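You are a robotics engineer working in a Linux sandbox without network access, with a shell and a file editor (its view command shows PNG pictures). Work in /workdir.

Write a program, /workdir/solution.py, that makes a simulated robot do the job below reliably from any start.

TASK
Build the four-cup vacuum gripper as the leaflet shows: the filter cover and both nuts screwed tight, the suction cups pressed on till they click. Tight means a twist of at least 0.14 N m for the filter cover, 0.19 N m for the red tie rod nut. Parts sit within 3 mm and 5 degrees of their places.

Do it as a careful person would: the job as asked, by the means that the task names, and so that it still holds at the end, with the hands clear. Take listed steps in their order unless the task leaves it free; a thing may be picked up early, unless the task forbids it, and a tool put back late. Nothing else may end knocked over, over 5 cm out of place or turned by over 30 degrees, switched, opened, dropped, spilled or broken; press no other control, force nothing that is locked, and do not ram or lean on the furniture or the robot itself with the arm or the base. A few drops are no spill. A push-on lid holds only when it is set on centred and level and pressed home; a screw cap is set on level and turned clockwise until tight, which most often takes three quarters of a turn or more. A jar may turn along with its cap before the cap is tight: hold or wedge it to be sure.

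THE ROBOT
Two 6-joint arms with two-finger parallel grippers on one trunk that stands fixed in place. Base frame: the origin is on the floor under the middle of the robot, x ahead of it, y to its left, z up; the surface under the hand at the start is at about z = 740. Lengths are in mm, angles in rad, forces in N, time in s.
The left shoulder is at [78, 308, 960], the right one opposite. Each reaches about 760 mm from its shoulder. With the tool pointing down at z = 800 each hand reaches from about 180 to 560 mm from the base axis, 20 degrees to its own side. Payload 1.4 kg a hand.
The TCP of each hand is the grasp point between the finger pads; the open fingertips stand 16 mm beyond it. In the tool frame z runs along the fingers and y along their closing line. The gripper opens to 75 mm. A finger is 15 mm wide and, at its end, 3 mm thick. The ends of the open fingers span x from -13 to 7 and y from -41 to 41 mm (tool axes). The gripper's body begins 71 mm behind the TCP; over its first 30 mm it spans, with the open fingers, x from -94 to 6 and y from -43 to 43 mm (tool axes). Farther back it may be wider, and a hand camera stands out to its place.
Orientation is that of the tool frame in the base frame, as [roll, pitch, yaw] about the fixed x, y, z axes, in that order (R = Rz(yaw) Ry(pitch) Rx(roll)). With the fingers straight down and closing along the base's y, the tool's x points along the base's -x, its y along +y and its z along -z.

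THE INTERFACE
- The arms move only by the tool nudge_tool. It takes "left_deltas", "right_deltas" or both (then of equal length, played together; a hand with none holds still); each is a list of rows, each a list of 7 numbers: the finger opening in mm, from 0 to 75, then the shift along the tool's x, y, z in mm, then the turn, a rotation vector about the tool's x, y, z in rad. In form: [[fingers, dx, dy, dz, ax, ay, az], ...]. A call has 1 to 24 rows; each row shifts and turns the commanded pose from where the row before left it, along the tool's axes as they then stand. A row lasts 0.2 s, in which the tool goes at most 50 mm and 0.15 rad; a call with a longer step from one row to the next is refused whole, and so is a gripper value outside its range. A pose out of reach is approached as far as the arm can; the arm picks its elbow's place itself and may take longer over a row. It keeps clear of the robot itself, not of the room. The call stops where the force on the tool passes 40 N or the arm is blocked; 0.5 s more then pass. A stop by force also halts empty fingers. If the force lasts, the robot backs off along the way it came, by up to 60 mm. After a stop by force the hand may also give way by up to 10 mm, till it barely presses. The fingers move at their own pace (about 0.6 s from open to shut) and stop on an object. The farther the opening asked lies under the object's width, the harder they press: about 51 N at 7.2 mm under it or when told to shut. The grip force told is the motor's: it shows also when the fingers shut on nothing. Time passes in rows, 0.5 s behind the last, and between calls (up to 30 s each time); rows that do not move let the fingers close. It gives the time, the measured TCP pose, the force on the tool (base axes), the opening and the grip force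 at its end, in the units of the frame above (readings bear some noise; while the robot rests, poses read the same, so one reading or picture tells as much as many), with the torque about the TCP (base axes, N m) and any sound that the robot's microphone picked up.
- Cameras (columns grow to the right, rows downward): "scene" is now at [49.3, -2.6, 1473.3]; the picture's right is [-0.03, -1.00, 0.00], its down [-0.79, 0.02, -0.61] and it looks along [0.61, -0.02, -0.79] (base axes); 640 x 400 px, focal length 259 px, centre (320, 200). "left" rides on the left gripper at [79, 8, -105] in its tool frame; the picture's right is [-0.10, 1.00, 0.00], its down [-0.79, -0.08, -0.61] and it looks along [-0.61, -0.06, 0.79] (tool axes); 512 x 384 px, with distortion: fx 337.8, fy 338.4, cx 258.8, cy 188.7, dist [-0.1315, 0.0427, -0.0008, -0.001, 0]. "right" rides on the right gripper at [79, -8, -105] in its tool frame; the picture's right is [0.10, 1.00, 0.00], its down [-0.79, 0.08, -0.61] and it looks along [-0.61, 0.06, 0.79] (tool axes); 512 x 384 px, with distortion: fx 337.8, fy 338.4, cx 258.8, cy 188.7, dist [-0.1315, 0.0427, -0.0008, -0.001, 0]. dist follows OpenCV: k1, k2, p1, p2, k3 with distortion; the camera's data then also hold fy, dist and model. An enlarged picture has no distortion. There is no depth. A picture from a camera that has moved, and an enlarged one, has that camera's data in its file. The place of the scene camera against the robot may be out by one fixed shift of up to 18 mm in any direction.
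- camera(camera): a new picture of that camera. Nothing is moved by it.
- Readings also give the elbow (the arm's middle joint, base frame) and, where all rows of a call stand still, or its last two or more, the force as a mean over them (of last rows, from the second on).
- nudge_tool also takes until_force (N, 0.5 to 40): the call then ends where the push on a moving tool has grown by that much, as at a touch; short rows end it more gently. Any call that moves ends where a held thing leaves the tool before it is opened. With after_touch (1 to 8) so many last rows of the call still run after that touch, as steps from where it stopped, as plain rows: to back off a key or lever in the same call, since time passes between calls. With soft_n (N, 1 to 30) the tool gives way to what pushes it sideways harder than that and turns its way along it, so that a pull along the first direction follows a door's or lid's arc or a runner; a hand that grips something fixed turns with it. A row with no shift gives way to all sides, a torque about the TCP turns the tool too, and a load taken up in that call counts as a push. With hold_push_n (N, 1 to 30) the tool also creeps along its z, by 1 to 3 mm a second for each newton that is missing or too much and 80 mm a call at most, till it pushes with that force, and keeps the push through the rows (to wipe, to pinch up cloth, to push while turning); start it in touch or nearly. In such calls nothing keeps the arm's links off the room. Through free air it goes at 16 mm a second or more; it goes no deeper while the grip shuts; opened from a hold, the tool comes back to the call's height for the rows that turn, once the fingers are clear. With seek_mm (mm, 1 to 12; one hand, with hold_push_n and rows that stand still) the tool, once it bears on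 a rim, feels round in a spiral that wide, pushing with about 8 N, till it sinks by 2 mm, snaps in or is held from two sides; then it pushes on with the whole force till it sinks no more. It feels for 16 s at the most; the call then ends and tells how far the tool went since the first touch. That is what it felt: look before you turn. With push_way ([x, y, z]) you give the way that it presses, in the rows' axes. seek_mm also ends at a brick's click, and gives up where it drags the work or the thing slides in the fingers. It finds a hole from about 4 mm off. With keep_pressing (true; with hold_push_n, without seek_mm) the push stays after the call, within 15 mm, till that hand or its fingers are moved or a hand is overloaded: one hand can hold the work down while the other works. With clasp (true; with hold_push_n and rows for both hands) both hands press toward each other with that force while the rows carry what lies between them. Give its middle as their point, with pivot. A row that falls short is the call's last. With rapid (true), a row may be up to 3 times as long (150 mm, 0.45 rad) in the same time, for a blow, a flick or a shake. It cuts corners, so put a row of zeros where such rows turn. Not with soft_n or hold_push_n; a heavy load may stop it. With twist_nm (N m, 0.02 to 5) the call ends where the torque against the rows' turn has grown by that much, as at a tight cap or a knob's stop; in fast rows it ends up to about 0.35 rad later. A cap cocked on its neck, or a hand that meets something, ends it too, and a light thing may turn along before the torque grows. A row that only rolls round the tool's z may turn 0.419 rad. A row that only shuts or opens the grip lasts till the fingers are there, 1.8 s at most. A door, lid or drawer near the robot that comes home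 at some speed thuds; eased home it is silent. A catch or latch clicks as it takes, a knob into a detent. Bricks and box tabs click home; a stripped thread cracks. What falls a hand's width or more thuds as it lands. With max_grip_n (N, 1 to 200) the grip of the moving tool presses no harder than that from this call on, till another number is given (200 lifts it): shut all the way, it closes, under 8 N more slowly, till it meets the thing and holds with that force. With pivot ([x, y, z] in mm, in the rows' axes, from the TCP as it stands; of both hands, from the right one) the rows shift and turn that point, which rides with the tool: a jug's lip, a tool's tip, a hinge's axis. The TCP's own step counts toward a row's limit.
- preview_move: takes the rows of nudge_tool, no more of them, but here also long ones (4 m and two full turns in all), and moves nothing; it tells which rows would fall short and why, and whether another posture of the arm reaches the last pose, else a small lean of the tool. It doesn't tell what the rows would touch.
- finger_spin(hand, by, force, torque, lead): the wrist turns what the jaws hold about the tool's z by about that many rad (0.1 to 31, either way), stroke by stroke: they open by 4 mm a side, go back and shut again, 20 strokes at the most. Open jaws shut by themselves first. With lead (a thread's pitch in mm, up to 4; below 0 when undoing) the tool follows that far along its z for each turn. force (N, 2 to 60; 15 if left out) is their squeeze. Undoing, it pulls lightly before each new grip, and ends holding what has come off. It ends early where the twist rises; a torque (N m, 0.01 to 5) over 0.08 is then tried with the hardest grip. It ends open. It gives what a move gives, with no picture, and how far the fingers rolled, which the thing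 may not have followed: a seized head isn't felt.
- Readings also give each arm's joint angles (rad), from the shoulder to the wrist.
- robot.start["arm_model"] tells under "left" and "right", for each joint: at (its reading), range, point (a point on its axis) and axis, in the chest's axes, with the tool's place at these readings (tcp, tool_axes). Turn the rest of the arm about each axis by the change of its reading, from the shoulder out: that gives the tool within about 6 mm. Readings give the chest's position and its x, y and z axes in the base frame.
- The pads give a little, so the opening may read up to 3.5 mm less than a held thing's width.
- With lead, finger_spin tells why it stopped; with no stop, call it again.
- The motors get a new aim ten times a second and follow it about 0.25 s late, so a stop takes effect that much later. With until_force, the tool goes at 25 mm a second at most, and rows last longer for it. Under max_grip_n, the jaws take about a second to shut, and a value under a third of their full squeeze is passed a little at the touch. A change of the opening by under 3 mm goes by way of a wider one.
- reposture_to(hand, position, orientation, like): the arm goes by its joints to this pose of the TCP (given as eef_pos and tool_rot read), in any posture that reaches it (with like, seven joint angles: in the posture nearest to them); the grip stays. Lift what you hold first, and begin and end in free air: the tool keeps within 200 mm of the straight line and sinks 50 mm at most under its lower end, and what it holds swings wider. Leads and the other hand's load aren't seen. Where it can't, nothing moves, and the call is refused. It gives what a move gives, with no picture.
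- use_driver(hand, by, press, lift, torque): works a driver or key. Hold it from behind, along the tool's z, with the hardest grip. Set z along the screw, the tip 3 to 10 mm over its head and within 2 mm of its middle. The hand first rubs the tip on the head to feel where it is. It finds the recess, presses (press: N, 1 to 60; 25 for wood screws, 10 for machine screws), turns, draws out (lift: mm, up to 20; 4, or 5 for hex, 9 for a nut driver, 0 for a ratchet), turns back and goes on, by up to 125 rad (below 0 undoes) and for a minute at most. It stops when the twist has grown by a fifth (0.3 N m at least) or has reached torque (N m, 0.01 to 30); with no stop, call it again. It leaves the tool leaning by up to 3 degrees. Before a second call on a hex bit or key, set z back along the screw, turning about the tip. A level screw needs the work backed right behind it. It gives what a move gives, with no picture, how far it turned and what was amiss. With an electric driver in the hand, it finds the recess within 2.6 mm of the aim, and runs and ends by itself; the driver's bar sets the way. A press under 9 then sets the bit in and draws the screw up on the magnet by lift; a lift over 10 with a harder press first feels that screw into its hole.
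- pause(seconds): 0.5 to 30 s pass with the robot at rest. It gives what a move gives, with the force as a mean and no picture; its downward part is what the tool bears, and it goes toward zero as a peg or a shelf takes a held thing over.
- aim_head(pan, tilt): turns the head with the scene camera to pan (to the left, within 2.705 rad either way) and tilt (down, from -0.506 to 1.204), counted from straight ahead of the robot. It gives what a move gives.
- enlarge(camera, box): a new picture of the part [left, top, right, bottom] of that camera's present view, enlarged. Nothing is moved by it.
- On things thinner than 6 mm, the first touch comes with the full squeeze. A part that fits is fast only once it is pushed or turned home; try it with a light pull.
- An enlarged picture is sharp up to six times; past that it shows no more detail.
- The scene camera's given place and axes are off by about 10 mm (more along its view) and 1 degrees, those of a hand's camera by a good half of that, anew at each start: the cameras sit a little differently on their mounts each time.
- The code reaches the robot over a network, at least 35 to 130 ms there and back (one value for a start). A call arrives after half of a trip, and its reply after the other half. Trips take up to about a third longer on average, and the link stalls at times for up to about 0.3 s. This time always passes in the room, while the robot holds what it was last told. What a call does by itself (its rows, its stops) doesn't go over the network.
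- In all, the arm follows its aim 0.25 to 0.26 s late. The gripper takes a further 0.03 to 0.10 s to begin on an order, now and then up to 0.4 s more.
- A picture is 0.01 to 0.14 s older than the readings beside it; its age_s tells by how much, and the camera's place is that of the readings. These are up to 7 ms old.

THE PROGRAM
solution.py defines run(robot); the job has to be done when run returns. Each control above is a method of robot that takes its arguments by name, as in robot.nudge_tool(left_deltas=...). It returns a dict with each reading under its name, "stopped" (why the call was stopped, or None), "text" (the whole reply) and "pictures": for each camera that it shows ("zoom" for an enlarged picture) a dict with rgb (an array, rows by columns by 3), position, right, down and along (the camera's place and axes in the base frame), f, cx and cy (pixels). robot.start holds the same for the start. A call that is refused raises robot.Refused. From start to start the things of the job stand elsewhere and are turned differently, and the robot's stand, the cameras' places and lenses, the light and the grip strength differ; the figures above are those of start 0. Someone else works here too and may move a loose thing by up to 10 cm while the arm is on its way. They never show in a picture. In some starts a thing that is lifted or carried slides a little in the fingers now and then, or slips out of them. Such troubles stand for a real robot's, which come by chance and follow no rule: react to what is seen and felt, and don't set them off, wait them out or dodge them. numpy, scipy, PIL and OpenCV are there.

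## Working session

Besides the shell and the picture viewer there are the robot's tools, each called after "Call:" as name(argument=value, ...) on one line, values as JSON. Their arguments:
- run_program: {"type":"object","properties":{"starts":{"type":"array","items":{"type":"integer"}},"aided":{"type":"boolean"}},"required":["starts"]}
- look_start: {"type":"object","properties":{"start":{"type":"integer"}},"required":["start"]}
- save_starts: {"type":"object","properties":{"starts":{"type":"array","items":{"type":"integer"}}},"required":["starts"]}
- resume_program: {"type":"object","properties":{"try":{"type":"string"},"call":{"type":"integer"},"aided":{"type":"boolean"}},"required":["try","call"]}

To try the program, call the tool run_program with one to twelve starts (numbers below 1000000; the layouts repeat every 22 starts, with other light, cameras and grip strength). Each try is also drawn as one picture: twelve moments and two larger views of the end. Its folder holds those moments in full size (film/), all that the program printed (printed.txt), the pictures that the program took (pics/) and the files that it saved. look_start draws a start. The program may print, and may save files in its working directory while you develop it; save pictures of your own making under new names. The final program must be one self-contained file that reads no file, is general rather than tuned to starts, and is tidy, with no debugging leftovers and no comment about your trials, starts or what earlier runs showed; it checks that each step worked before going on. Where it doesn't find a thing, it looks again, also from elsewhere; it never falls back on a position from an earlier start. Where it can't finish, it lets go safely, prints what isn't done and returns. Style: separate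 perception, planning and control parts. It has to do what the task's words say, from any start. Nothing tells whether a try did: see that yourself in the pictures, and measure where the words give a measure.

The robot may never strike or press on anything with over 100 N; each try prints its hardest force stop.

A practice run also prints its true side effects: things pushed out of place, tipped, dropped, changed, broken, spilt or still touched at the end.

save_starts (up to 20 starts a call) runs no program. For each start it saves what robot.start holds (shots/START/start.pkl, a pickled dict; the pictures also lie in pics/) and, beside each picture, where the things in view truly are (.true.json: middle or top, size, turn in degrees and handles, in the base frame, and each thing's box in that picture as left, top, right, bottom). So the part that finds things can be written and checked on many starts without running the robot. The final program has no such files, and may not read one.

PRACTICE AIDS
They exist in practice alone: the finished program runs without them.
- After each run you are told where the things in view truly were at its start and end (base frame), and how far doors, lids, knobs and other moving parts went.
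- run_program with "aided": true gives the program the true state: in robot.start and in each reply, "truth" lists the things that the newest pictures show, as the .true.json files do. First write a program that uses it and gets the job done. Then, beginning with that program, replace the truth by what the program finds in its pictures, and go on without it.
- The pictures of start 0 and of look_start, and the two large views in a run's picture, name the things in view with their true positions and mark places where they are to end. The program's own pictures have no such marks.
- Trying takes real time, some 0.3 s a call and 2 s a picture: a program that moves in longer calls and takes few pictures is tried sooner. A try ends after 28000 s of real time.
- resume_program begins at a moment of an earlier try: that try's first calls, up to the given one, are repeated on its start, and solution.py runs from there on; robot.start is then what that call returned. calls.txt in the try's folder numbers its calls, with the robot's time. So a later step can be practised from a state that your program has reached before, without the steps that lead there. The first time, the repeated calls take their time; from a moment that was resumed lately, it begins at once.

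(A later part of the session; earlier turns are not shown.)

```bash
cd /workdir && cat src/h_plan.py
```

```text
# ======================================================================================
# Planning: room for the hand, grips, transfers and routes
# ======================================================================================

MARGINS = (2, 4, 7, 11, 16)
TIP, SHANK, BODY = range(3)
PLAIN, OFF_MIDDLE, ASKEW = range(3)
HEADROOM = vec(1.5, 3, 4)
SPARE_OPENING, ROOM_COST = (7, 11, 17), (0.6, 0.2, 0.0)
LEANS, FINE_LEANS = np.arange(-42, 73, 6) * RAD, np.arange(-42, 73, 3) * RAD
SKEWS, CANTS = np.arange(-45, 46, 15) * RAD, (0, -15, 15, -22, 22)
DIRECTIONS = np.arange(24) * 15 * RAD
SLANT_STEP, LONGEST_RUN = 3 * RAD, 10
HOLE_TOP = {CARRIER: 17.5, KEEPER: 8.0}
EASY_SLANT = {FLANGE: math.inf, SPRING: 22 * RAD}
SITE_AREA = np.array([(x * sx, y * sy, 0.6) for x, y in ((165, 50), (50, 80)) for sx in (1, -1) for sy in (1, -1)])
DETOURS = [(290, 100, 0.3), (330, 20, 0.3), (250, 190, 0.3), (400, 150, 0.7)]
TRUNK_FRONT, TRUNK_SIDE, TRUNK_TOP = 175.0, 450.0, 860.0
TRAVEL_FLOOR, NO_LOAD = TABLE_Z + 68, np.zeros((0, 3))
HAND_BOXES = [((-96, -46, -101), (8, 46, -54)), ((-74, -30, -235), (-14, 30, -101)),
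              ((-14, -12, -124), (80, 12, -112)), ((73, -22, -132), (92, 22, -103)), ((92, -22, -132), (102, 22, -122))]


@functools.lru_cache(maxsize=None)
def body_cloud(spacing):
    return np.concatenate([box_surface(low, high, spacing) for low, high in HAND_BOXES])


@functools.lru_cache(maxsize=None)
def hand_cloud(opening):
    """Points on the hand in the tool frame, and for each whether it belongs to a TIP, a SHANK or the BODY.
    The hollow far edge of a finger counts as filled."""
    fingers = []
    for side in (-1, 1):
        sections = np.array(finger_sections(opening, side)[:3])
        sections[:, 2:, 0] = np.interp(sections[:, 2:, 2], (-48, FINGER[0][0]), (FINGER[-1][2], FINGER[0][2]))
        for a, b, count, across in ((*sections[:2], 7, 5), (*sections[1:], 5, 9)):
            for near_inner, near_outer, far_outer, far_inner in np.linspace(a, b, count):
                fingers += [np.linspace(near_inner, far_inner, across), np.linspace(near_outer, far_outer, across)]
    fingers, body = np.concatenate(fingers), body_cloud(14)
    return np.r_[fingers, body], np.r_[np.where(fingers[:, 2] > -1, TIP, SHANK), np.full(len(body), BODY)]


def motor_cloud(hand, R, p, q):
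    """For a stack of tool poses, points on the underside of the motor that stands out from the wrist."""
    swing, pitch = -SIDE[hand] * q[:, 0], q[:, 1:4].sum(1) - math.pi
    along = np.c_[np.cos(swing) * np.cos(pitch), np.sin(swing) * np.cos(pitch), -np.sin(pitch)]
    middles = (R @ (-TOOL_OFFSET, 0, -TOOL_LENGTH) + p)[:, None] + vec(40, 75)[:, None] * along[:, None]
    shell = np.array([(0, 0, -34)] + [27 * heading(a) - 22 * UP for a in DIRECTIONS[::4]])
    return (middles[:, :, None] + shell).reshape(len(q), -1, 3)


def clears_trunk(hand, q):
    """For a stack of joint readings, whether the robot would let its hand go there; it keeps it well off its own body."""
    R, p = tool_poses(hand, q)
    points = hand_cloud(75)[0] @ R.transpose(0, 2, 1) + p[:, None]
    return ~np.all(np.abs(points) < (TRUNK_FRONT, TRUNK_SIDE, TRUNK_TOP), axis=-1).any(1)


class Relief:
    """The height of all that stands around, as seen from above, widened by each of the margins."""

    LOW, CELLS = vec(-400, -950), (1300, 1900)

    def __init__(self, things, pieces=()):
        pieces = list(pieces) + [thing.pose(piece) for thing in things for piece in thing.shape.pieces]
        self.layers = np.zeros((len(MARGINS), *self.CELLS), np.int16)
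        for piece in sorted(pieces, key=lambda corners: corners[:, 2].max()):
            hull = cv2.convexHull(np.round(16 * (piece[:, :2] - self.LOW)[:, ::-1]).astype(np.int32))
            height = round(10 * (piece[:, 2].max() - TABLE_Z))
            for layer, margin in zip(self.layers, MARGINS):
                cv2.fillConvexPoly(layer, hull, height, shift=4)
                cv2.polylines(layer, [hull], True, height, 2 * margin - 1, shift=4)

    def above(self, points, layer):
        """How high points are over what stands under them."""
        cells = np.clip(points[..., :2] - self.LOW + 0.5, 0, np.subtract(self.CELLS, 1)).astype(int)
        return points[..., 2] - TABLE_Z - self.layers[layer, cells[..., 0], cells[..., 1]] / 10

    def clearance(self, hand, R, p, q, opening, room):
        """For a stack of tool poses, by how much the hand could sink with margins to spare; room is 0, 1 or 2."""
        points, level = hand_cloud(round(opening))
        hand_gap = self.above(points @ R.transpose(0, 2, 1) + p[:, None], level + room) - HEADROOM[level]
        return np.minimum(hand_gap.min(1), self.above(motor_cloud(hand, R, p, q), -1).min(1) - HEADROOM[BODY])


@functools.lru_cache(maxsize=None)
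def own_relief(kind):
    thing = Thing(kind, Pose(None, (500, 0, TABLE_Z)))
    return thing.pose, Relief([thing])


def clears_itself(thing, R, p):
    """For a stack of tool poses, whether the body of the hand stays off the long thing that it holds."""
    pose, relief = own_relief(thing.kind)
    return relief.above((pose * thing.pose.inv())(body_cloud(9) @ R.transpose(0, 2, 1) + p[:, None]), 1).min(1) > 1


class Grip:
    """A tool pose at which a hand can take or leave a resting thing. Grips of the same channel whose slants
    are equal hold the thing in the same way; the slant is the angle between the fingers and its axis. An arm is shaky
    where its elbow is nearly straight."""

    def __init__(self, thing, hand, hold, pose, opening, cost, shakiness):
        self.thing, self.hand, self.channel, self.pose, self.opening = thing, hand, (hand, hold.channel), pose, opening
        self.cost, self.shakiness = cost + 0.8 * shakiness, shakiness
        self.slant = slant_of(pose.R.T @ thing.pose.axis)
        self.place = hold.place or thing.kind.grip_place(self.slant)


def slant_of(axis_in_tool):
    return math.atan2(-axis_in_tool[0], -axis_in_tool[2])


class Hold:
    """A way to hold a resting thing with the tool upright: the x of the fingers on the thing, their direction, the skew
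    and the cant by which they turn and tilt the thing as they close, and the place that they grip if it is a shallow one."""

    def __init__(self, channel, x, direction, skew=0.0, place=None, cant=0.0):
        self.channel, self.x, self.place = channel, x, place
        self.R, self.off_square = rot_z(direction + skew) @ rot_x(cant), abs(skew) + abs(cant)

    def cost(self, lean):
        shallow = 0.3 + 8 * lean ** 2 if self.place else 0.0
        return min((self.x / 30) ** 2, abs(self.x) / 40) + 2 * self.off_square + 0.5 * lean ** 2 + shallow


def holds_of(thing, daring):
    """The ways to hold a resting thing: PLAIN ones, those OFF_MIDDLE too, or even ASKEW."""
    def across(offsets):
        return [Hold(offset, sense * offset, thing.pose.yaw + (1 - sense) * math.pi / 2) for offset in offsets for sense in (1, -1)]

    if thing.kind is FLANGE:
        return across(range(-20, 21, 10)) + [Hold(f'neck {k % 12}', 0, thing.pose.yaw + turn, place=FLANGE_NECK)
                                                    for k, turn in enumerate(DIRECTIONS) if abs(math.sin(turn)) > 0.4]
    if not thing.kind.round:
        return across(range(-60, 61, 20) if daring else (-20, 0, 20))
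    if thing.lying:
        return [Hold(0, 0, azimuth(thing.pose.axis) + turn, skew) for turn in (0, math.pi) for skew in (SKEWS if daring == ASKEW else [0.0])]
    if daring != ASKEW:
        return [Hold(0, 0, direction) for direction in DIRECTIONS]
    return [Hold(0, 0, direction * RAD, cant=cant * RAD) for cant in CANTS for direction in range(0, 360, 10 if cant else 5)]


def other_way_round(thing):
    return thing.at(thing.pose * Pose(rot_y(math.pi), thing.kind.height * UP))


class Drag:
    """A level stroke of the shut fingers, set into an end hole of a bar or on top of a round part, and the stages by which that trails them."""

    PUSH = 2.5

    def __init__(self, thing, end, stroke):
        self.end, self.stroke, self.stages = end, stroke, [thing]
        for step in [stroke / 8] * 8:
            pose = self.stages[-1].pose
            head, tail = pose((end, 0, 0)), pose((-0.6 * end, 0, 0))
            turn = azimuth(head + step - tail) - azimuth(head - tail) if end else 0.0
            self.stages.append(thing.at(pose.turned_about(rot_z(turn), head).shifted(step)))

    def point_on(self, thing):
        return vec(*thing.middle[:2], thing.top) if thing.kind.round else thing.pose((self.end, 0, HOLE_TOP[thing.kind]))


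class Topple:
    """As Drag, for a stroke across a fallen bar, at some place along it, that tips it over."""

    PUSH = 0.0

    def __init__(self, bar, end, direction):
        self.end, self.stroke = end, 65 * direction
        self.stages = [bar, bar.at(bar.kind.upright(bar.middle + 36 * direction - 16 * UP, bar.pose.yaw))]

    def point_on(self, bar):
        return vec(*(bar.middle + self.end * bar.pose.R[:, 0] - 28 * unit(self.stroke))[:2], bar.top - 6)


class Planner:
    """Answers questions of reach and room for the table as it stands. Only the hands that have been calibrated do any work."""

    def __init__(self, world, models, things):
        wall = world.table.frame(list(itertools.product((-1200, 1200), (-world.table.half - 5, -2000), (1000,))))
        trunk = np.array(list(itertools.product((-60, 150), (-420, 420), (905,))))
        kept_free = [] if world.site is None else [world.site(SITE_AREA)]
        self.world, self.models, self.things = world, models, things
        self.hands = [hand for hand, model in models.items() if model.sightings]
        self.relief = Relief(things, [wall, trunk] + kept_free)

    def without(self, *things):
        left = [thing for thing in self.things if thing not in things]
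        return self if len(left) == len(self.things) else Planner(self.world, self.models, left)

    def grips(self, thing, most_rise, lift=60.0, leans=LEANS, daring=PLAIN):
        """All grips on a resting thing from which the hand can rise by `lift`. It may have to stay higher
        than it should, by `most_rise` at the most."""
        tilt = np.eye(3) if thing.kind.round else turn_onto(UP, thing.pose.axis)
        holds = holds_of(thing, daring)
        leaning = np.array([tool_axes(0, lean) for lean in leans])
        R = np.concatenate([tilt @ hold.R @ leaning for hold in holds])
        holds, awkward = zip(*[(hold, hold.cost(lean)) for hold in holds for lean in leans])
        x, skews, heights, widths = np.transpose([(hold.x, hold.off_square, *(hold.place or thing.kind.grip_place(slant_of(axis))))
                                                  for hold, axis in zip(holds, thing.pose.axis @ R)])
        widths = np.round(widths / np.cos(skews) + 20 * np.tan(skews), 1)
        p = thing.pose(np.c_[x, 0 * x, heights]) - R @ PAD
        found = []
        for hand in self.hands:
            q, lifted = (self.models[hand].rough_joints(R, p + height * UP) for height in (0, lift))
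            slack = np.minimum(joint_slack(q), joint_slack(lifted))
            for width in set(widths):
                near = np.flatnonzero((slack > (0.02 if daring == ASKEW else 0.07)) & (widths == width))
                if len(near):
                    near = near[clears_trunk(hand, q[near]) & (thing.kind.round or clears_itself(thing, R[near], p[near]))]
                if not len(near):
                    continue
                openings = np.minimum(width + np.array(SPARE_OPENING), 75)
                rises = np.array([np.maximum(0, -self.relief.clearance(hand, R[near], p[near], q[near], opening, room))
                                  for room, opening in enumerate(openings)])
                costs = np.where(rises <= most_rise, np.array(ROOM_COST)[:, None] + 0.3 * rises / most_rise, np.inf)
                for k, room, cost, rise in zip(near, costs.argmin(0), costs.min(0), rises.T):
                    if np.isfinite(cost):
                        cost += awkward[k] + 0.5 * ramp(slack[k], 0.4, 0.05) + self.bad_luck(hand, R[k], p[k])
                        found.append(Grip(thing, hand, holds[k], Pose(R[k], p[k] + rise[room] * UP), openings[room], cost, ramp(q[k, 2], 1.0, 0.5)))
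        return found

    def bad_luck(self, hand, R, p):
        """The extra cost of a grip that is like those with which a step has failed."""
        return 0.8 * sum(grip.hand == hand and norm(grip.pose.p - p) < 25 and np.trace(grip.pose.R.T @ R) > 2.85
                         for grip in self.world.failed_grips)

    def rise(self, hand, pose, opening):
        """How much higher than at this pose the hand has to stay."""
        q, lifted = (self.models[hand].joints(pose.shifted(height * UP)) for height in (0, 45))
        if min(joint_slack(q), joint_slack(lifted)) < -0.05 or not clears_trunk(hand, q[None])[0]:
            return math.inf
        return max(0.0, -self.relief.clearance(hand, pose.R[None], pose.p[None], q[None], opening, 0)[0])

    def turning_range(self, thing, hand):
        """An unbroken run of upright grips on a seated screw part, in clockwise order."""
        grips = {round(azimuth(-grip.pose.R[:, 0]) / DIRECTIONS[1]) % len(DIRECTIONS): grip
                 for grip in self.grips(thing, 2.0, 40.0, [0.0]) if grip.hand == hand}
        runs = [list(itertools.takewhile(bool, (grips.get((first - k) % len(DIRECTIONS)) for k in range(len(DIRECTIONS)))))
                for first in grips]
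        run = max(runs, key=len, default=[])
        return run[max(0, len(run) - LONGEST_RUN) // 2:][:LONGEST_RUN]

    def free_turn(self, grip):
        """How far a hand can turn clockwise from an upright grip."""
        def is_free(angle):
            return self.rise(grip.hand, grip.pose.turned_about(rot_z(-angle), grip.thing.pose.p), grip.opening) < 4

        return max(itertools.takewhile(is_free, DIRECTIONS[3:LONGEST_RUN]), default=DIRECTIONS[2])

    def seating_goals(self, seated, depth=0.0):
        """The grips with which a part can be put in its place, each with its cost and its tolerated tilt."""
        if seated.kind.torque:
            runs = [self.turning_range(seated, hand) for hand in self.hands]
            return [(run[0], 4 / (len(run) - 1), SLANT_STEP) for run in runs if len(run) >= 4]
        return [(grip, grip.cost + grip.shakiness + (grip.slant / EASY_SLANT.get(seated.kind, 30 * RAD)) ** 2, SLANT_STEP)
                for grip in self.grips(seated, seated.kind.free_fall, depth + 45)]

    def resting_goals(self, kind):
        """As seating_goals, for putting a part down anywhere out of the way."""
        return [(grip, grip.cost + stopover_cost(stop), tolerated_tilt(stop))
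                for stop in self.stopovers(kind) for grip in self.grips(stop, kind.grip_play, daring=OFF_MIDDLE)]

    def free_spots(self, radius):
        """Spots on the bare table, well apart and within easy reach, that have the most room around them."""
        x, y = np.mgrid[0:Relief.CELLS[0]:5, 0:Relief.CELLS[1]:5]
< truncated lines 272-289 >
...ands]
        return [thing for yaw in DIRECTIONS[:12] for ranked in spots for thing in itertools.islice(
            filter(self.has_room, (Thing(kind, kind.upright(spot, yaw)) for spot in ranked[:250])), 1)]

    def has_room(self, thing):
        """Whether a long thing would rest on the bare table with some room around it."""
        points = thing.pose(footprint(thing.kind))
        return self.world.table.holds(points, 8).all() and self.relief.above(points, 3).min() > -0.5

    def taking_grips(self, thing, daring=PLAIN):
        ways = [thing, other_way_round(thing)] if thing.lying and thing.kind.reversible else [thing]
        play, leans = (thing.kind.grip_play + 1.5, FINE_LEANS) if daring else (thing.kind.grip_play, LEANS)
        planner = self.without(thing)
        return [grip for way in ways if not way.fallen for grip in planner.grips(way, play, 60.0, leans, daring)]

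    def grip_like(self, grip, thing):
        """The grip on a thing that has been seen anew that comes closest to an earlier one, or None."""
        for daring in (PLAIN, ASKEW):
            alike = [(norm(other.pose.twist_to(grip.pose)[3:]) + 0.1 * other.cost, other) for other in self.taking_grips(thing, daring)
                     if other.channel == grip.channel and abs(wrap(other.slant - grip.slant)) < 4 * RAD
                     and norm(other.pose.twist_to(grip.pose)[3:]) < 0.3]
            if alike:
                return min(alike, key=lambda pair: pair[0])[1]
        return None

    def leaving_pose(self, load, grip):
        """The tool pose that sets a load down like the thing of a grip, and how much higher the hand has to stay."""
        righting = rotvec(turn_onto((grip.pose * load.pose).axis, grip.thing.pose.axis))
        ground = grip.thing.pose(load.shape.extremes)[:, 2].min()
        for share in (1.0, 0.6, 0.3, 0.0):
            pose = Pose(rot(share * righting) @ grip.pose.R, grip.pose.p)
            rest = load.at(pose * load.pose)
            pose = pose.shifted((grip.thing.middle - rest.middle) * (1, 1, 0) + (ground - rest.pose(load.shape.extremes)[:, 2].min()) * UP)
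            rise = self.rise(grip.hand, pose, grip.opening)
            if rise < 2.0:
                break
        return (pose, rise) if rise < 15 else (grip.pose, 3.0)

    def hindrance(self, things):
        """A part that can be set aside and stands close to one of the things; best one whose removal frees it,
        if need be along with that of the closer ones."""
        world, pairs = self.world, []
        for thing in things:
            gaps = {other: cdist(outline_of(thing)[:, :2], outline_of(other)[:, :2]).min() for other in world.loose if other is not thing}
            for other in (other for other in gaps if gaps[other] < 180):
                removals = [[other], [part for part in gaps if gaps[part] <= gaps[other]]] * (thing is not world.assembly)
                frees = sum(bool(self.without(thing, *removal).taking_grips(thing, ASKEW)) for removal in removals)
                pairs.append((gaps[other] - 100 * frees, other))
        for cost, other in sorted(pairs, key=lambda pair: pair[0]):
            planner = self if other.kind.round else self.without(other)
            if cost < 80 and planner.transfer([other], planner.resting_goals(other.kind)):
                return other
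        return None

    def transfer(self, things, goals):
        """The first leg of the cheapest way to bring one of the things to one of the goals, by way of
        stopovers if need be: its cost, the thing, the grip that takes it and the grip that leaves it; or None."""
        def takes(daring):
            return [(thing, grip) for thing in things for grip in self.taking_grips(thing, daring)]

        plain = takes(PLAIN)
        best = cheapest_leg(plain, goals)
        if not goals or best and best[0] < 1.3 + min(goal[1] for goal in goals):
            return best
        rests, leaves = self.resting_goals(things[0].kind), goals
        for _ in range(3):
            onward, remaining = onward_costs(leaves), collections.defaultdict(lambda: math.inf)
            for grip, _, _ in rests:
                remaining[grip.thing] = min(remaining[grip.thing], grip.cost + onward(grip)[0])
            leaves = goals + [(grip, cost + remaining[grip.thing], tilt) for grip, cost, tilt in rests]
        return cheapest_leg(plain, leaves) or cheapest_leg(takes(ASKEW), leaves)

    def drag(self, thing):
        """The first stroke of the best way, of one or two, to pull a thing within easy reach: the drag, the hand, and
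        its pose at the start; or None."""
        @functools.lru_cache(maxsize=None)
        def start_of(drag):
            return min((start for hand in self.hands for start in self.drag_starts(drag, hand)), key=lambda start: start[0], default=None)

        def cost(way):
            return max(remoteness(way[-1].stages[-1]), 520) + sum(15 + norm(drag.stroke) / 10 for drag in way)

        if thing.fallen:
            return self.topple(thing)
        ways = [[first] for first in self.free_drags(thing)]
        ways += [[first, second] for first, in ways if not thing.kind.round for second in self.free_drags(first.stages[-1])]
        for way in sorted(ways, key=cost):
            if cost(way) < remoteness(thing) and all(map(start_of, way)):
                return (way[0], *start_of(way[0])[1:])
        return None

    def topple(self, bar):
        """As drag, for tipping a fallen bar toward its foot."""
        sides = [-bar.pose.axis] if bar.lying else [bar.pose.R[:, 1], -bar.pose.R[:, 1]]
        pushes = [Topple(bar, end, unit(side * (1, 1, 0))) for side in sides for end in (0, -20, 20, -60, 60)]
        starts = [(cost + abs(push.end) / 20 + 2 * (not self.has_room(push.stages[-1])), push, hand, pose)
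                  for push in pushes for hand in self.hands for cost, _, pose in self.drag_starts(push, hand)]
        return min(starts, key=lambda start: start[0])[1:] if starts else None

    def free_drags(self, thing):
        """The drags in which a thing trails behind the fingers, stays on the table and meets nothing."""
        def is_free(drag):
            points = np.array([outline_of(stage)[::3] for stage in drag.stages[1:]])
            return self.world.table.holds(points, 10).all() and self.relief.above(points, -1 if thing.kind.round else 0).min() > -3

        ends = [0.0] if thing.kind.round else STATIONS[2:]
        return filter(is_free, (Drag(thing, end, length * heading(direction)) for end in ends for direction in DIRECTIONS
                                for length in (70, 120, 170, 220) if end * thing.pose.R[:, 0] @ heading(direction) > -25))

    def drag_starts(self, drag, hand):
        """The tool poses, with their cost and the hand, from which a drag can be carried out. A corner of the fingertips
        goes into a hole; on a round part they lie flat, which reaches farther."""
        rolls = (-math.pi / 2, math.pi / 2) if drag.stages[0].kind.round else (0.0,)
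        directions, leans, rolls = np.transpose(list(itertools.product(DIRECTIONS, LEANS, rolls)))
        R = np.array([tool_axes(direction, lean) @ rot_z(roll) for direction, lean, roll in zip(directions, leans, rolls)])
        lowest = FINGERTIP - np.sign(R[:, 2].round(3)) * FINGERTIP_HALF
        p = drag.point_on(drag.stages[0]) - np.einsum('kij,kj->ki', R, lowest)
        fine, slack = np.arange(len(R)), np.full(len(R), math.inf)
        for share, lift in itertools.product(np.linspace(0, 1, 6), (3, 60)):
            moved = p[fine] + share * drag.stroke + lift * UP
            q = self.models[hand].rough_joints(R[fine], moved)
            slack[fine] = np.minimum(slack[fine], joint_slack(q))
            near = slack[fine] > 0.05
            if not near.any():
                return []
            fine = fine[near][clears_trunk(hand, q[near]) & (self.relief.clearance(hand, R[fine][near], moved[near], q[near], 0, 0) > 0)]
        return [(abs(abs(leans[k]) - 0.5) + ramp(slack[k], 0.4, 0.05), hand, Pose(R[k], p[k])) for k in fine]

    def ladder(self, hand, q):
        """Readings that lift the tool step by step: straight up, then drawing it in, and at last from the shoulder alone."""
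        model, rungs = self.models[hand], [q]
        pose = model.tool(q)
        inward = unit((shoulder(hand) - pose.p) * (1, 1, 0))
        for lift in range(30, 271, 30):
            tries = [model.joints(pose.shifted(lift * UP + back * inward)) for back in range(0, max(1, lift - 50), 15)]
            rungs += [q for q in tries if joint_slack(q) > 0][:1]
        while len(rungs) < 8:
            rungs.append(rungs[-1] - (0, 0.08, 0, 0, 0, 0))
        return rungs

    def is_clear(self, hand, start, end, opening, load, gap=12):
        """Whether the hand and the points of its load stay well clear on a straight line of the joints."""
        q = np.linspace(start, end, 2 + int(np.abs(end - start).max() / 0.04))
        R, p = self.models[hand].rough_tools(q)
        points = np.r_[hand_cloud(round(opening))[0], load] @ R.transpose(0, 2, 1) + p[:, None]
        points = np.concatenate([points, motor_cloud(hand, R, p, q)], axis=1)
        return points[..., 2].min() > TRAVEL_FLOOR and self.relief.above(points, -1).min() > gap and clears_trunk(hand, q).all()

    def route(self, hand, start, end, opening, load, detour=True):
        """Corners, as joint readings, of a way up from one place, across and down to another; or None."""
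        def is_clear(a, b):
            return self.is_clear(hand, a, b, opening, load)

        up, down = self.ladder(hand, start), self.ladder(hand, end)
        clear_up, clear_down = ([k for k, q in enumerate(rungs) if is_clear(q, q)] for rungs in (up, down))
        for i, j in sorted(itertools.product(clear_up, clear_down), key=sum):
            if is_clear(up[i], down[j]):
                return [up[1:i + 1], [down[j]], down[:j][::-1]]
        swings = -SIDE[hand] * vec((start[0] + end[0]) / 2, start[0], end[0])
        for swing, (reach, height, lean) in itertools.product(swings, DETOURS * detour):
            via = self.models[hand].joints(Pose(tool_axes(swing, lean), shoulder(hand) + reach * heading(swing) + height * UP))
            out = self.route(hand, start, via, opening, load, False)
            back = out and self.route(hand, via, end, opening, load, False)
            if back:
                return out + back
        return None


def outline_of(thing):
    """Points that cover a thing as seen from above."""
    return thing.pose(np.concatenate(thing.shape.pieces) if thing.kind.round else footprint(thing.kind))


def remoteness(thing):
    """The distance of a thing from the nearer shoulder, and more for a bar that lies crosswise."""
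    sights = [(thing.middle - shoulder(hand)) * (1, 1, 0) for hand in SIDE]
    return min(norm(sight) + (0 if thing.kind.round else 170 * (unit(sight) @ thing.pose.R[:, 1]) ** 2) for sight in sights)


def stopover_cost(thing):
    return 1.0 + (0.5 if thing.lying else thing.kind.topple_cost)


def tolerated_tilt(thing):
    """How far from its resting pose a part may be tilted as it is let go."""
    return 27 * RAD if thing.lying else thing.kind.steadiness


def onward_costs(leaves):
    """From (grip, cost, tolerated tilt) of the ways to leave a part, a function that gives the cost of the
    best of them, and its grip, for a part that has been taken with some grip."""
    table, turn = {}, round(2 * math.pi / SLANT_STEP)
    for grip, cost, tolerance in leaves:
        most = round(tolerance / SLANT_STEP)
        for off in range(-most, most + 1):
            key = grip.channel, (round(grip.slant / SLANT_STEP) + off) % turn
            total = cost + 0.6 * (off / max(most, 1)) ** 2
            if total < table.get(key, (math.inf,))[0]:
                table[key] = total, grip
    return lambda grip: table.get((grip.channel, round(grip.slant / SLANT_STEP) % turn), (math.inf, None))


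def cheapest_leg(takes, leaves):
    onward = onward_costs(leaves)
    legs = [(grip.cost + onward(grip)[0], thing, grip, onward(grip)[1]) for thing, grip in takes if onward(grip)[1]]
    return min(legs, key=lambda leg: leg[0], default=None)


def building_sites(world, models):
    """Poses of the flange at which the arms can screw on it, each with its cost and the loose parts that are in its way."""
    fixed, handy, sites = Planner(world, models, world.boards + [world.leaflet]), [], []
    sides = [shoulder(hand)[1] for hand in fixed.hands]
    for spot, turn in itertools.product(world.table.grid(10), np.arange(-30, 31, 10) * RAD):
        outward = azimuth(spot - (SHOULDER_X, np.clip(spot[1], min(sides), max(sides)), 0))
        pose = Pose(rot_z(outward + math.pi / 2 + turn), spot)
        reaches = np.sort([reach_of(hand, pose([(-ROD_X, 0, 0), (0, 0, 0), (ROD_X, 0, 0)])) for hand in fixed.hands], axis=0)
        if reaches.min() > 270 and reaches[0].max() < 445:
            cost = ramp(reaches[0], 400, 445) + ramp(reaches[0], 310, 270) + np.maximum(0, reaches[-1] - 440) / 160
            handy.append((cost.sum() + abs(turn) / (60 * RAD), Thing(FLANGE, pose)))
    outlines = [outline_of(part) for part in world.loose]
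    for cost, flange in itertools.islice((site for site in sorted(handy, key=lambda site: site[0]) if fixed.has_room(site[1])), 1500):
        gaps = []
        for outline in outlines:
            local = np.abs(flange.pose.inv()(outline)[:, :2])
            gaps.append(min(np.linalg.norm(np.maximum(local - (135, 24), 0), axis=1).min(), np.hypot(*local.T).min() - 45))
        cost += sum((1.5 + part.kind.topple_cost + 3 * (not part.kind.round)) if gap < 28 else 0.8 * ramp(gap, 80, 28)
                    for part, gap in zip(world.loose, gaps))
        cost += sum(ramp(world.table.frame.inv()(flange.pose((end, 0, 0)))[0], 70, 0) for end in STATIONS[2:])
        sites.append((cost, flange, [part for part, gap in zip(world.loose, gaps) if gap < 28]))
    return sites


def viewpoints(planner, hand, landmarks, count):
    """Joint readings, as unlike each other as can be, at which the hand's camera looks at one of the landmarks."""
    model, gaze, found = planner.models[hand], unit((-0.45, 0, 0.9)), []
    for landmark, direction, lean, distance in itertools.product(landmarks, DIRECTIONS, (-0.4, -0.1, 0.2, 0.5), (280, 340)):
        R = tool_axes(direction, lean)
        pose = Pose(R, landmark - R @ (distance * gaze + model.mount.p))
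        q = model.joints(pose)
        if joint_slack(q) > 0.15 and pose.p[2] > TABLE_Z + 130 and planner.is_clear(hand, q, q, 75, NO_LOAD, 40):
            found.append(q)
    found = np.array(found).reshape(-1, 6)
    weighted, chosen = found * (2, 1, 1, 1, 1.5, 0.6), []
    apart = -np.linalg.norm(weighted - weighted.mean(0), axis=1)
    for k in range(min(count, len(found))):
        chosen.append(apart.argmax())
        apart = np.linalg.norm(weighted[:, None] - weighted[chosen], axis=2).min(1)
    return found[chosen]
```

```bash
cd /workdir && cat src/e_find.py
```

```text
# ======================================================================================
# Perception: finding things by their colours and outlines
# ======================================================================================

# Colours are log(red / green) and log(blue / green), counted from the colour of the table.
GROUND_COLOUR = {NOTHING: (0, 0), GREEN: (-0.085, -0.085), BEIGE: (0.125, -0.07)}
GREY_COLOUR = np.float32((0.075, 0.085))
HUES = {BRASS: (0.28, -0.96), RED: (1, 0.03), TEAL: (-1, 0.08), BLUE: (-0.7, 0.7)}
GREYS = (METAL, MIRROR, WIRE, WHITE)
EDGE_WORTH = 3.0
BORDER = 50
UPRIGHT_BONUS = 1.15
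GRAZING = 0.35


def ramp(value, low, high):
    return np.clip((value - low) / (high - low), 0, 1)


def pixel_grid(low, high):
    return np.stack(np.meshgrid(np.arange(low[0], high[0]), np.arange(low[1], high[1])), axis=-1).astype(float)


def window(image, low, high):
    """A rectangle cut from an image, filled with zeros where it lies outside."""
    cut = np.zeros((high[1] - low[1], high[0] - low[0]), np.float32)
    (u0, v0), (u1, v1) = np.maximum(low, 0), np.minimum(high, image.shape[::-1])
    if u1 > u0 and v1 > v0:
        cut[v0 - low[1]:v1 - low[1], u0 - low[0]:u1 - low[0]] = image[v0:v1, u0:u1]
    return cut


def chroma(rgb):
    level = np.log(rgb + 6)
    return level[..., ::2] - level[..., 1:2]


def silhouette(view, bodies):
    """The materials that some bodies show in a view, and the first and last pixel of their box."""
    corners = view.project(np.concatenate([pose(shape.box_corners) for shape, pose in bodies]))
    low = np.clip(np.floor(corners.min(0)) - 1, -BORDER, view.size + BORDER - 2).astype(int)
    high = np.clip(np.ceil(corners.max(0)) + 2, low + 2, view.size + BORDER).astype(int)
    rays = view.rays(pixel_grid(low, high))
    return cast_all(bodies, view.pose.p, rays.reshape(-1, 3))[1].reshape(rays.shape[:2]), low, high


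class Evidence:
    """For each material, how much each pixel of a view speaks for a yet unknown thing made of it.
    It is reckoned on a picture with so many times fewer pixels each way as `factor` says."""

    def __init__(self, view, factor, known=(), table=None):
        self.fine, self.view, self.maps = view, view.reduced(factor), {}
        self.known = np.zeros(self.view.rgb.shape[:2], np.uint8)
        self.open = self.view.rgb.max(-1) > 0
        if table:
            self.open &= table.holds(self.view.on_level(pixel_grid((0, 0), self.view.size.astype(int)), TABLE_Z), 1)
        for body in known:
            self.paint(body)
        self.hidden = np.zeros(self.open.shape, bool)
        for body in self.view.occluders():
            self.hidden |= self.shown(body) > 0
        self.open &= ~self.hidden
        ground = np.zeros(self.known.shape + (2,), np.float32)
        for material, colour in GROUND_COLOUR.items():
            ground[self.known == material] = colour
        colour, bright = chroma(self.view.rgb), np.log(self.view.rgb[..., 1] + 6)
        bare = self.open & ~self.view.glare & (self.known <= BEIGE) & (np.linalg.norm(colour - ground, axis=-1) < 0.05)
        if bare.sum() > 200:
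            colour -= np.median((colour - ground)[bare], axis=0)
        self.bright = bright - (np.median(bright[bare]) if bare.sum() > 200 else np.percentile(bright, 75))
        self.likeness = self.likenesses(colour, ground, self.roughness(factor))
        self.edges = self.edge_field(colour) * ~self.hidden[..., None]

    def roughness(self, factor):
        """How much a surface is striped at the scale of a spring's coils."""
        grey = np.log(self.fine.reduced(max(1, factor // 2)).rgb[..., 1] + 6)
        ripple = np.clip(600 * np.abs(grey - cv2.GaussianBlur(grey, (0, 0), 1.3)), 0, 255).astype(np.uint8)
        ripple = cv2.resize(cv2.medianBlur(ripple, 11), self.known.shape[::-1], interpolation=cv2.INTER_AREA)
        return ramp(np.float32(ripple) / 600, 0.04, 0.11)

    def likenesses(self, colour, ground, rough):
        strength = np.linalg.norm(colour, axis=-1) + 1e-6
        like = {m: ramp(strength, 0.2, 0.45) * ramp(colour @ np.float32(hue) / strength, 0.8, 0.92) for m, hue in HUES.items()}
        toward, pale = GREY_COLOUR - ground, strength < 0.25
        grey = ((colour - ground) * toward).sum(-1) / (toward ** 2).sum(-1) * pale * ramp(colour[..., 1], -0.07, -0.03)
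        grey = np.where(self.view.glare, 0.4, grey)
        like[BLACK] = ramp(-self.bright, 0.7, 1.1) * (strength < 0.3)
        like[METAL] = like[WHITE] = like[PAPER] = ramp(grey, 0.15, 0.55) * (1 - like[BLACK]) * (1 - 0.6 * rough)
        like[MIRROR] = ramp(grey, 0.12, 0.45) * ~self.view.glare
        like[WIRE] = pale * np.maximum(rough * ramp(cv2.blur(grey, (3, 3)), -0.15, 0.15), 0.25 * like[MIRROR])
        for material in (GREEN, BEIGE):
            like[material] = ramp(np.linalg.norm(colour - np.float32(GROUND_COLOUR[material]), axis=-1), 0.07, 0.04)
        like[BEIGE] = np.maximum(like[BEIGE], 0.5 * self.view.glare)
        return like

    def edge_field(self, colour):
        """Edge strength times the cosine and the sine of twice the direction across the edge."""
        layers = np.dstack([self.bright, 1.5 * np.clip(colour, -0.3, 0.3)]).astype(np.float32)
        gx, gy = cv2.Sobel(layers, -1, 1, 0) / 4, cv2.Sobel(layers, -1, 0, 1) / 4
        field = np.dstack([(gx * gx - gy * gy).sum(-1), 2 * (gx * gy).sum(-1)])
        return field / (np.linalg.norm(field, axis=-1, keepdims=True) + 0.12 ** 2)

    def shown(self, body):
        material, low, _ = silhouette(self.view, [body])
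        return window(material, -low, self.view.size.astype(int) - low).astype(np.uint8)

    def paint(self, body):
        """Enters a body as known."""
        material = self.shown(body)
        self.known = np.where((material > BEIGE) | (self.known == NOTHING), material, self.known)
        self.open &= material != PAPER
        self.maps = {}

    def near(self, materials):
        return cv2.dilate(np.isin(self.known, materials).astype(np.uint8), np.ones((3, 3))) > 0

    def of(self, material):
        if material not in self.maps:
            taken = self.near(range(METAL, PAPER + 1))
            if material in ('cos', 'sin'):
                worth = self.edges[..., int(material == 'sin')] * np.where(taken, 0.3, 1.0)
            else:
                like = self.likeness[material] * ~self.near(GREYS + (HOLE, BLACK) if material in GREYS else [material])
                doubt = {MIRROR: 0.05, WHITE: 0.6, PAPER: 0.3}.get(material, 1.0)
                worth = (like - (1 - like) * np.where(taken, 0.15, 1.0) * doubt) * self.open
            self.maps[material] = worth.astype(np.float32)
        return self.maps[material]

    def blobs(self, materials, least):
        """The middle pixels of the patches of `least` mm2 or more that nothing known explains, largest first."""
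        mask = np.any([self.of(material) > 0.2 for material in materials], axis=0).astype(np.uint8)
        _, _, stats, middles = cv2.connectedComponentsWithStats(cv2.morphologyEx(mask, cv2.MORPH_CLOSE, np.ones((3, 3))))
        found = [(stat[cv2.CC_STAT_AREA] / self.view.scale(self.view.on_level(middle, TABLE_Z + 20)) ** 2, tuple(middle))
                 for stat, middle in zip(stats[1:], middles[1:]) if stat[cv2.CC_STAT_AREA] > 3]
        return [vec(*middle) for area, middle in sorted(found, reverse=True) if area > least]

    def peaks(self, materials):
        """The pixels around which most speaks for a small thing that nothing known explains, best first."""
        like = cv2.GaussianBlur(np.max([self.of(material) for material in materials], axis=0).clip(0), (0, 0), 4)
        v, u = np.nonzero((like == cv2.dilate(like, np.ones((15, 15)))) & (like > 0.12))
        return [vec(u[k], v[k]) for k in np.argsort(-like[v, u])]

    def slide(self, bodies, steps, scale, others=()):
        """Slides the image of some bodies by up to so many pixels: the best worth (mm2), its share of
        the greatest possible worth, and the shift that has it."""
        material, low, high = silhouette(self.view, bodies)
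        layers = {m: (material == m).astype(np.float32) for m in np.unique(material) if m not in (NOTHING, HOLE)}
        outline = Outline(self.view, bodies, others, 1.5, 2 - BORDER)
        if not layers or not len(outline):
            return 0.0, 0.0, np.zeros(2)
        shown = window(~self.hidden, low, high)
        greatest = sum((layer * shown).sum() for layer in layers.values()) + len(outline) * 1.5 * EDGE_WORTH * scale
        u, v = np.clip(np.round(outline.pixels).astype(int) - low, 0, high - low - 1).T
        nx, ny = outline.normals.T
        for name, value in (('cos', nx * nx - ny * ny), ('sin', 2 * nx * ny)):
            layers[name] = np.zeros(material.shape, np.float32)
            np.add.at(layers[name], (v, u), value * 1.5 * EDGE_WORTH * scale)
        worth = sum(cv2.matchTemplate(window(self.of(m), low - steps, high + steps), layer, cv2.TM_CCORR)
                    for m, layer in layers.items())
        _, best, _, where = cv2.minMaxLoc(worth)
        return best / scale ** 2, best / greatest, vec(*where) - steps

    def match(self, shape, pose, reach):
        """As slide, for one body that moves on its level by up to `reach` mm; gives its pose last. Seen
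        from nearly that level, it moves only sideways."""
        view, middle = self.view, pose(shape.middle)
        worth, share, shift = self.slide([(shape, pose)], math.ceil(reach * view.scale(middle)), view.scale(middle))
        pixel, sight = view.project(middle) + shift, middle - view.pose.p
        if unit(sight)[2] > -GRAZING:
            return worth, share, pose.shifted((norm(sight) * view.rays(pixel) - sight) * (1, 1, 0))
        return worth, share, centred_on(view, pixel, shape, pose)


class Thing:
    """A thing of some kind at a pose in the base frame."""

    def __init__(self, kind, pose, shape=None):
        self.kind, self.pose, self.shape = kind, pose, shape or kind.shape

    def at(self, pose):
        return Thing(self.kind, pose, self.shape)

    @property
    def body(self):
        return self.shape, self.pose

    @property
    def middle(self):
        return self.pose(self.shape.middle)

    @property
    def top(self):
        return self.pose(self.shape.extremes)[:, 2].max()

    @property
    def lying(self):
        return abs(self.pose.axis[2]) < 0.7

    @property
    def inverted(self):
        return self.pose.axis[2] <= -0.7

    @property
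    def fallen(self):
        """Whether it is a bar that does not rest on its foot."""
        return not self.kind.round and (self.lying or self.inverted)


def bodies_of(things):
    return [thing.body for thing in things]


def resting_prior(thing, height_error):
    """How far a thing that rests on something may be from a first guess of its pose. The coils of a spring tell no height."""
    if thing.kind is SPRING:
        height_error = 0.15
    if not thing.kind.round:
        return pose_prior((8, 8, height_error), (0.01 * height_error, 0.006 * height_error, 0.1), rot_z(thing.pose.yaw))
    if thing.lying:
        return pose_prior((5, 5, height_error + 0.5), (0.02, 0.08, 0.25), rot_z(azimuth(thing.pose.axis)))
    return pose_prior((5, 5, height_error), (0.01, 0.01, 0.1))


def ground_level(spots, boards, margin=0.0):
    on_board = [np.all(np.abs(board.pose.inv()(spots)[..., :2]) < BOARD_SIZE / 2 - margin, axis=-1) for board in boards]
    return TABLE_Z + BOARD_TOP * np.any(on_board, axis=0)


def box_surface(low, high, spacing):
    axes = [np.linspace(a, b, math.ceil((b - a) / spacing) + 1) for a, b in zip(low, high)]
    points = np.array(list(itertools.product(*axes)))
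    return points[np.any((points == low) | (points == high), axis=1)]


@functools.lru_cache(maxsize=None)
def footprint(kind):
    """Points under a thing that stands upright, in its own frame."""
    low, high = kind.shape.box_corners[[0, -1]]
    points = box_surface(low, (*high[:2], low[2]), 4)
    return points[np.isfinite(kind.shape.cast(1e4 * UP, (points * 0.98 - 1e4 * UP) / 1e4)[0])]


def laid_down(bar, boards, margin):
    """A bar as it comes to rest at its place: on a board, on the table, or slanting from one to the other."""
    flat = Pose(rot_z(bar.pose.yaw), bar.pose.p)
    ground = flat(footprint(bar.kind))
    ground[:, 2] = ground_level(ground, boards, margin)
    planes = ConvexHull(np.r_[ground, [flat.p - 100 * UP]]).equations
    planes = planes[planes[:, 2] > 0.95]
    rises = -(planes[:, :3] @ flat.p + planes[:, 3]) / planes[:, 2]
    return bar.at(Pose(turn_onto(UP, planes[rises.argmin(), :3]) @ flat.R, flat.p + rises.min() * UP))


def rolled(bar, angle):
    """An upright bar as it rests on the same ground after falling over by an angle about its length."""
    pose = bar.pose.turned_about(rot(angle * bar.pose.R[:, 0]), bar.middle)
    return bar.at(pose.shifted((bar.pose(bar.shape.extremes)[:, 2].min() - pose(bar.shape.extremes)[:, 2].min()) * UP))


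def resting_poses(kind, spot):
    poses = [kind.upright(spot)] + ([] if kind.reversible else [kind.inverted(spot)])
    return poses + [kind.lying(spot, k * math.pi / 8) for k in range(8 if kind.reversible else 16)]


def centred_on(view, pixel, shape, pose):
    middle = pose(shape.middle)
    return pose.shifted(view.on_level(pixel, middle[2]) - middle)


class Sighting:
    """A guess at a thing after it has been fitted to a view, and how well it explains that view."""

    def __init__(self, thing, evidence, others, height_error, reaches=(4, 3, 2, 2)):
        view = evidence.fine
        self.fit = fit_edges([view], [thing.body], others, reaches, resting_prior(thing, height_error))
        self.thing = thing.at(self.fit.motion * thing.pose)
        worth, self.share, _ = evidence.match(*self.thing.body, 0)
        length = self.fit.count * OUTLINE_STEP / view.scale(thing.middle)
        self.worth = worth + 2 * EDGE_WORTH * length * (self.fit.support - 0.45)
        self.worth *= 1.0 if self.thing.lying or self.thing.inverted else UPRIGHT_BONUS


def grounded(view, thing, boards):
    """A round part moved along the line of sight onto the table or a board; onto both where the edge of that is near."""
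    pixel, foot = view.project(thing.middle), thing.pose(thing.shape.extremes)[:, 2].min()
    level = min(GROUNDS, key=lambda ground: abs(ground - foot))
    for ground in GROUNDS:
        moved = thing.at(centred_on(view, pixel, thing.shape, thing.pose.shifted((ground - level) * UP)))
        if ground in [ground_level(moved.middle, boards, margin) for margin in (-8, 8)]:
            yield moved


def explain_blob(evidence, pixel, kinds, known, boards, height_error):
    """The best sighting of a round part, of any of the kinds and in any resting pose, near a pixel."""
    level = ground_level(evidence.view.on_level(pixel, TABLE_Z + 20), boards)
    sightings = []
    for kind in kinds:
        tries = [evidence.match(kind.shape, centred_on(evidence.view, pixel, kind.shape, pose), 22)
                 for pose in resting_poses(kind, level * UP)]
        tries = sorted(tries[:2], key=lambda t: -t[0]) + sorted(tries[2:], key=lambda t: -t[0])[:2]
        sightings += [Sighting(thing, evidence, known, height_error) for worth, _, pose in tries if worth >= 0.6 * max(t[0] for t in tries)
                      for thing in grounded(evidence.view, Thing(kind, pose), boards)]
    return max(sightings, key=lambda s: s.worth, default=None)


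def find_round_parts(evidence, kinds, known, boards, height_error):
    """Explains the coloured and the grey patches of a view one by one; the sightings, best first."""
    found, known = [], list(known)
    for materials in ((TEAL,), (RED,), (BRASS,), GREYS):
        suspects = [kind for kind in kinds if kind.material in materials]
        tried = []
        while suspects and len(tried) < 24:
            fresh = [pixel for pixel in evidence.blobs(materials, 50) + evidence.peaks(materials) if all(norm(pixel - t) > 4 for t in tried)]
            if not fresh:
                break
            tried.append(fresh[0])
            best = explain_blob(evidence, fresh[0], suspects, known, boards, height_error)
            if best and best.share > 0.22 and best.worth > 300:
                found.append(best)
                known.append(best.thing.body)
                evidence.paint(best.thing.body)
    return sorted(found, key=lambda s: -s.worth)


def best_match(evidence, thing, guesses, reach):
    """The best matching pose of a large thing within so many mm of any of the guesses, or None."""
    pose = max([(0.0, 0.0, None)] + [evidence.match(thing.shape, guess, reach) for guess in guesses], key=lambda t: t[0])[2]
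    if pose is None:
        return None
    tries = [evidence.match(thing.shape, Pose(rot_z(turn * RAD) @ pose.R, pose.p), 12) for turn in (-3, -1.5, 0, 1.5, 3)]
    return thing.at(max(tries, key=lambda t: t[0])[2])


def find_large(evidence, thing, yaws, seeds=2):
    """A board, a bar or the flange, sought at the largest patches of its material and where it was last."""
    guesses = [centred_on(evidence.view, pixel, thing.shape, Pose(rot_z(yaw), thing.pose.p))
               for pixel in evidence.blobs([thing.kind.material], 300)[:seeds] for yaw in yaws]
    return best_match(evidence, thing, guesses + [thing.pose] * bool(thing.pose.p[0]), 70)


def sight_bar(evidence, guess, others, boards, height_error):
    """The sighting of a bar from a rough guess at its pose. One at the very edge of a board may lie on it or beside it,
    and a carrier that is not seen clearly may have fallen over."""
    def fitted(bar):
        return Sighting(bar, evidence, others, 6, (16, 12, 8, 6, 4, 3, 2))

    bar = fitted(guess).thing
    for _ in range(2):
        seen = evidence.view.project(bar.middle)
        guesses = [bar.at(centred_on(evidence.view, seen, *laid_down(bar, boards, margin).body)) for margin in (5.0, 0.0)]
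        sighting = max((Sighting(guess, evidence, others, height_error) for guess in guesses),
                       key=lambda s: s.fit.support - 0.3 * angle_between(s.thing.pose.axis, UP))
        bar = sighting.thing
    if bar.kind is not CARRIER or sighting.fit.support > 0.62:
        return sighting
    rivals = [fitted(bar.at(evidence.match(*rolled(guesses[0], angle).body, 30)[2])) for angle in CARRIER_FALLS]
    return max([sighting] + rivals, key=lambda s: s.fit.support + s.share + 0.15 * (s is sighting))


def refined(view, thing, others=()):
    """A large thing that stands flat on the table, fitted to a view."""
    prior = pose_prior((20, 20, 0.1), (1e-3, 1e-3, 0.1))
    return thing.at(fit_edges([view], [thing.body], others, (12, 8, 6, 4, 3, 2, 2), prior, thing.pose.p).motion * thing.pose)


def level_camera(view, things, doubted):
    """Lifts and tilts the camera of a view, and shifts some things that lie flat on the table, till their edges agree: the
    share of those that do, the camera's pose and the things. The edges of the doubted one steer the camera only at last."""
    view, things, pivot = copy.copy(view), list(things), np.mean([thing.pose.p for thing in things], axis=0)
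    prior = np.diag(np.r_[40, 0.05, 0.05, [40, 40, 0.2] * len(things)] ** -2)
    start, so_far = view.pose.p, np.zeros(len(prior))
    for reach in (16, 16, 12, 12, 8, 8, 6, 6, 4, 3, 2, 2):
        outline = Outline(view, bodies_of(things))
        owner = outline.owner[:, None]
        jacobian = np.hstack([-edge_jacobian(view, outline, pivot)[:, 2:5] * ((owner != doubted) | (reach < 4))] + [
            edge_jacobian(view, outline, thing.pose.p)[:, (0, 1, 5)] * (owner == k) for k, thing in enumerate(things)])
        step, _, support = solve_edges([(jacobian, *find_edges(view, outline, reach))], reach, prior, so_far)
        so_far += step
        view.pose = view.pose.turned_about(rot((step[1], step[2], 0)), pivot).shifted(step[0] * UP)
        things = [thing.at(thing.pose.nudged(vec(x, y, 0, 0, 0, turn))) for thing, (x, y, turn) in zip(things, step[3:].reshape(-1, 3))]
    back = (start - view.pose.p) * (1, 1, 0)
    return support, view.pose.shifted(back), [thing.at(thing.pose.shifted(back)) for thing in things]


def straight_border(points):
    """Slope and offset of the line x = slope * y + offset that most of the (x, y) points lie on."""
    ends = points[np.linspace(0, len(points) - 1, 14).astype(int)]
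    lines = [np.polyfit((a[1], b[1]), (a[0], b[0]), 1) for a, b in itertools.combinations(ends, 2) if abs(a[1] - b[1]) > 40]
    close = max((np.abs(np.polyval(line, points[:, 1]) - points[:, 0]) < 4 for line in lines), key=np.sum)
    return np.polyfit(points[close, 1], points[close, 0], 1)


class Table:
    """The table top: a frame in the middle of its front edge with x pointing across it, and its half length."""

    DEPTH = 560.0

    def __init__(self, view, ahead):
        """`ahead` is a frame whose x points roughly across the table."""
        x, y = np.meshgrid(np.arange(150.0, 900, 2), np.arange(-1000.0, 1000, 2), indexing='ij')
        ground = np.dstack([x, y, np.full(x.shape, TABLE_Z)])
        pixels = view.project(ahead(ground))
        rgb = view.sample(cv2.GaussianBlur(view.rgb, (0, 0), 1.5), pixels)
        seen = view.holds(pixels, 4) & (rgb[..., 1] > 0)
        lit = rgb[..., 1] > 0.45 * np.median(rgb[seen][:, 1])
        colour = chroma(rgb)
        top = seen & lit & ((colour.sum(-1) < 0.07) & (np.abs(colour).max(-1) < 0.16))
        _, labels, stats, _ = cv2.connectedComponentsWithStats(
            cv2.morphologyEx(top.astype(np.uint8), cv2.MORPH_OPEN, np.ones((5, 5))))
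        top = labels == 1 + stats[1:, cv2.CC_STAT_AREA].argmax()
        columns = np.flatnonzero(top.any(0) & (np.abs(y[0]) < 520))
        slope, offset = straight_border(ground[top.argmax(0)[columns], columns][:, :2])
        frame = Pose(rot_z(-math.atan(slope)), (offset, 0, TABLE_Z))
        right, left = np.percentile(frame.inv()(ground[top])[:, 1], (0.15, 99.85))
        self.frame, self.half = ahead * frame * Pose(None, (0, (left + right) / 2, 0)), (left - right) / 2

    def grid(self, spacing):
        return self.frame(list(itertools.product(np.arange(40, self.DEPTH, spacing), np.arange(-self.half, self.half, spacing), [0])))

    def holds(self, points, margin=0.0):
        local = self.frame.inv()(points)
        return (local[..., 0] > margin) & (local[..., 0] < self.DEPTH) & (np.abs(local[..., 1]) < self.half - margin)
```

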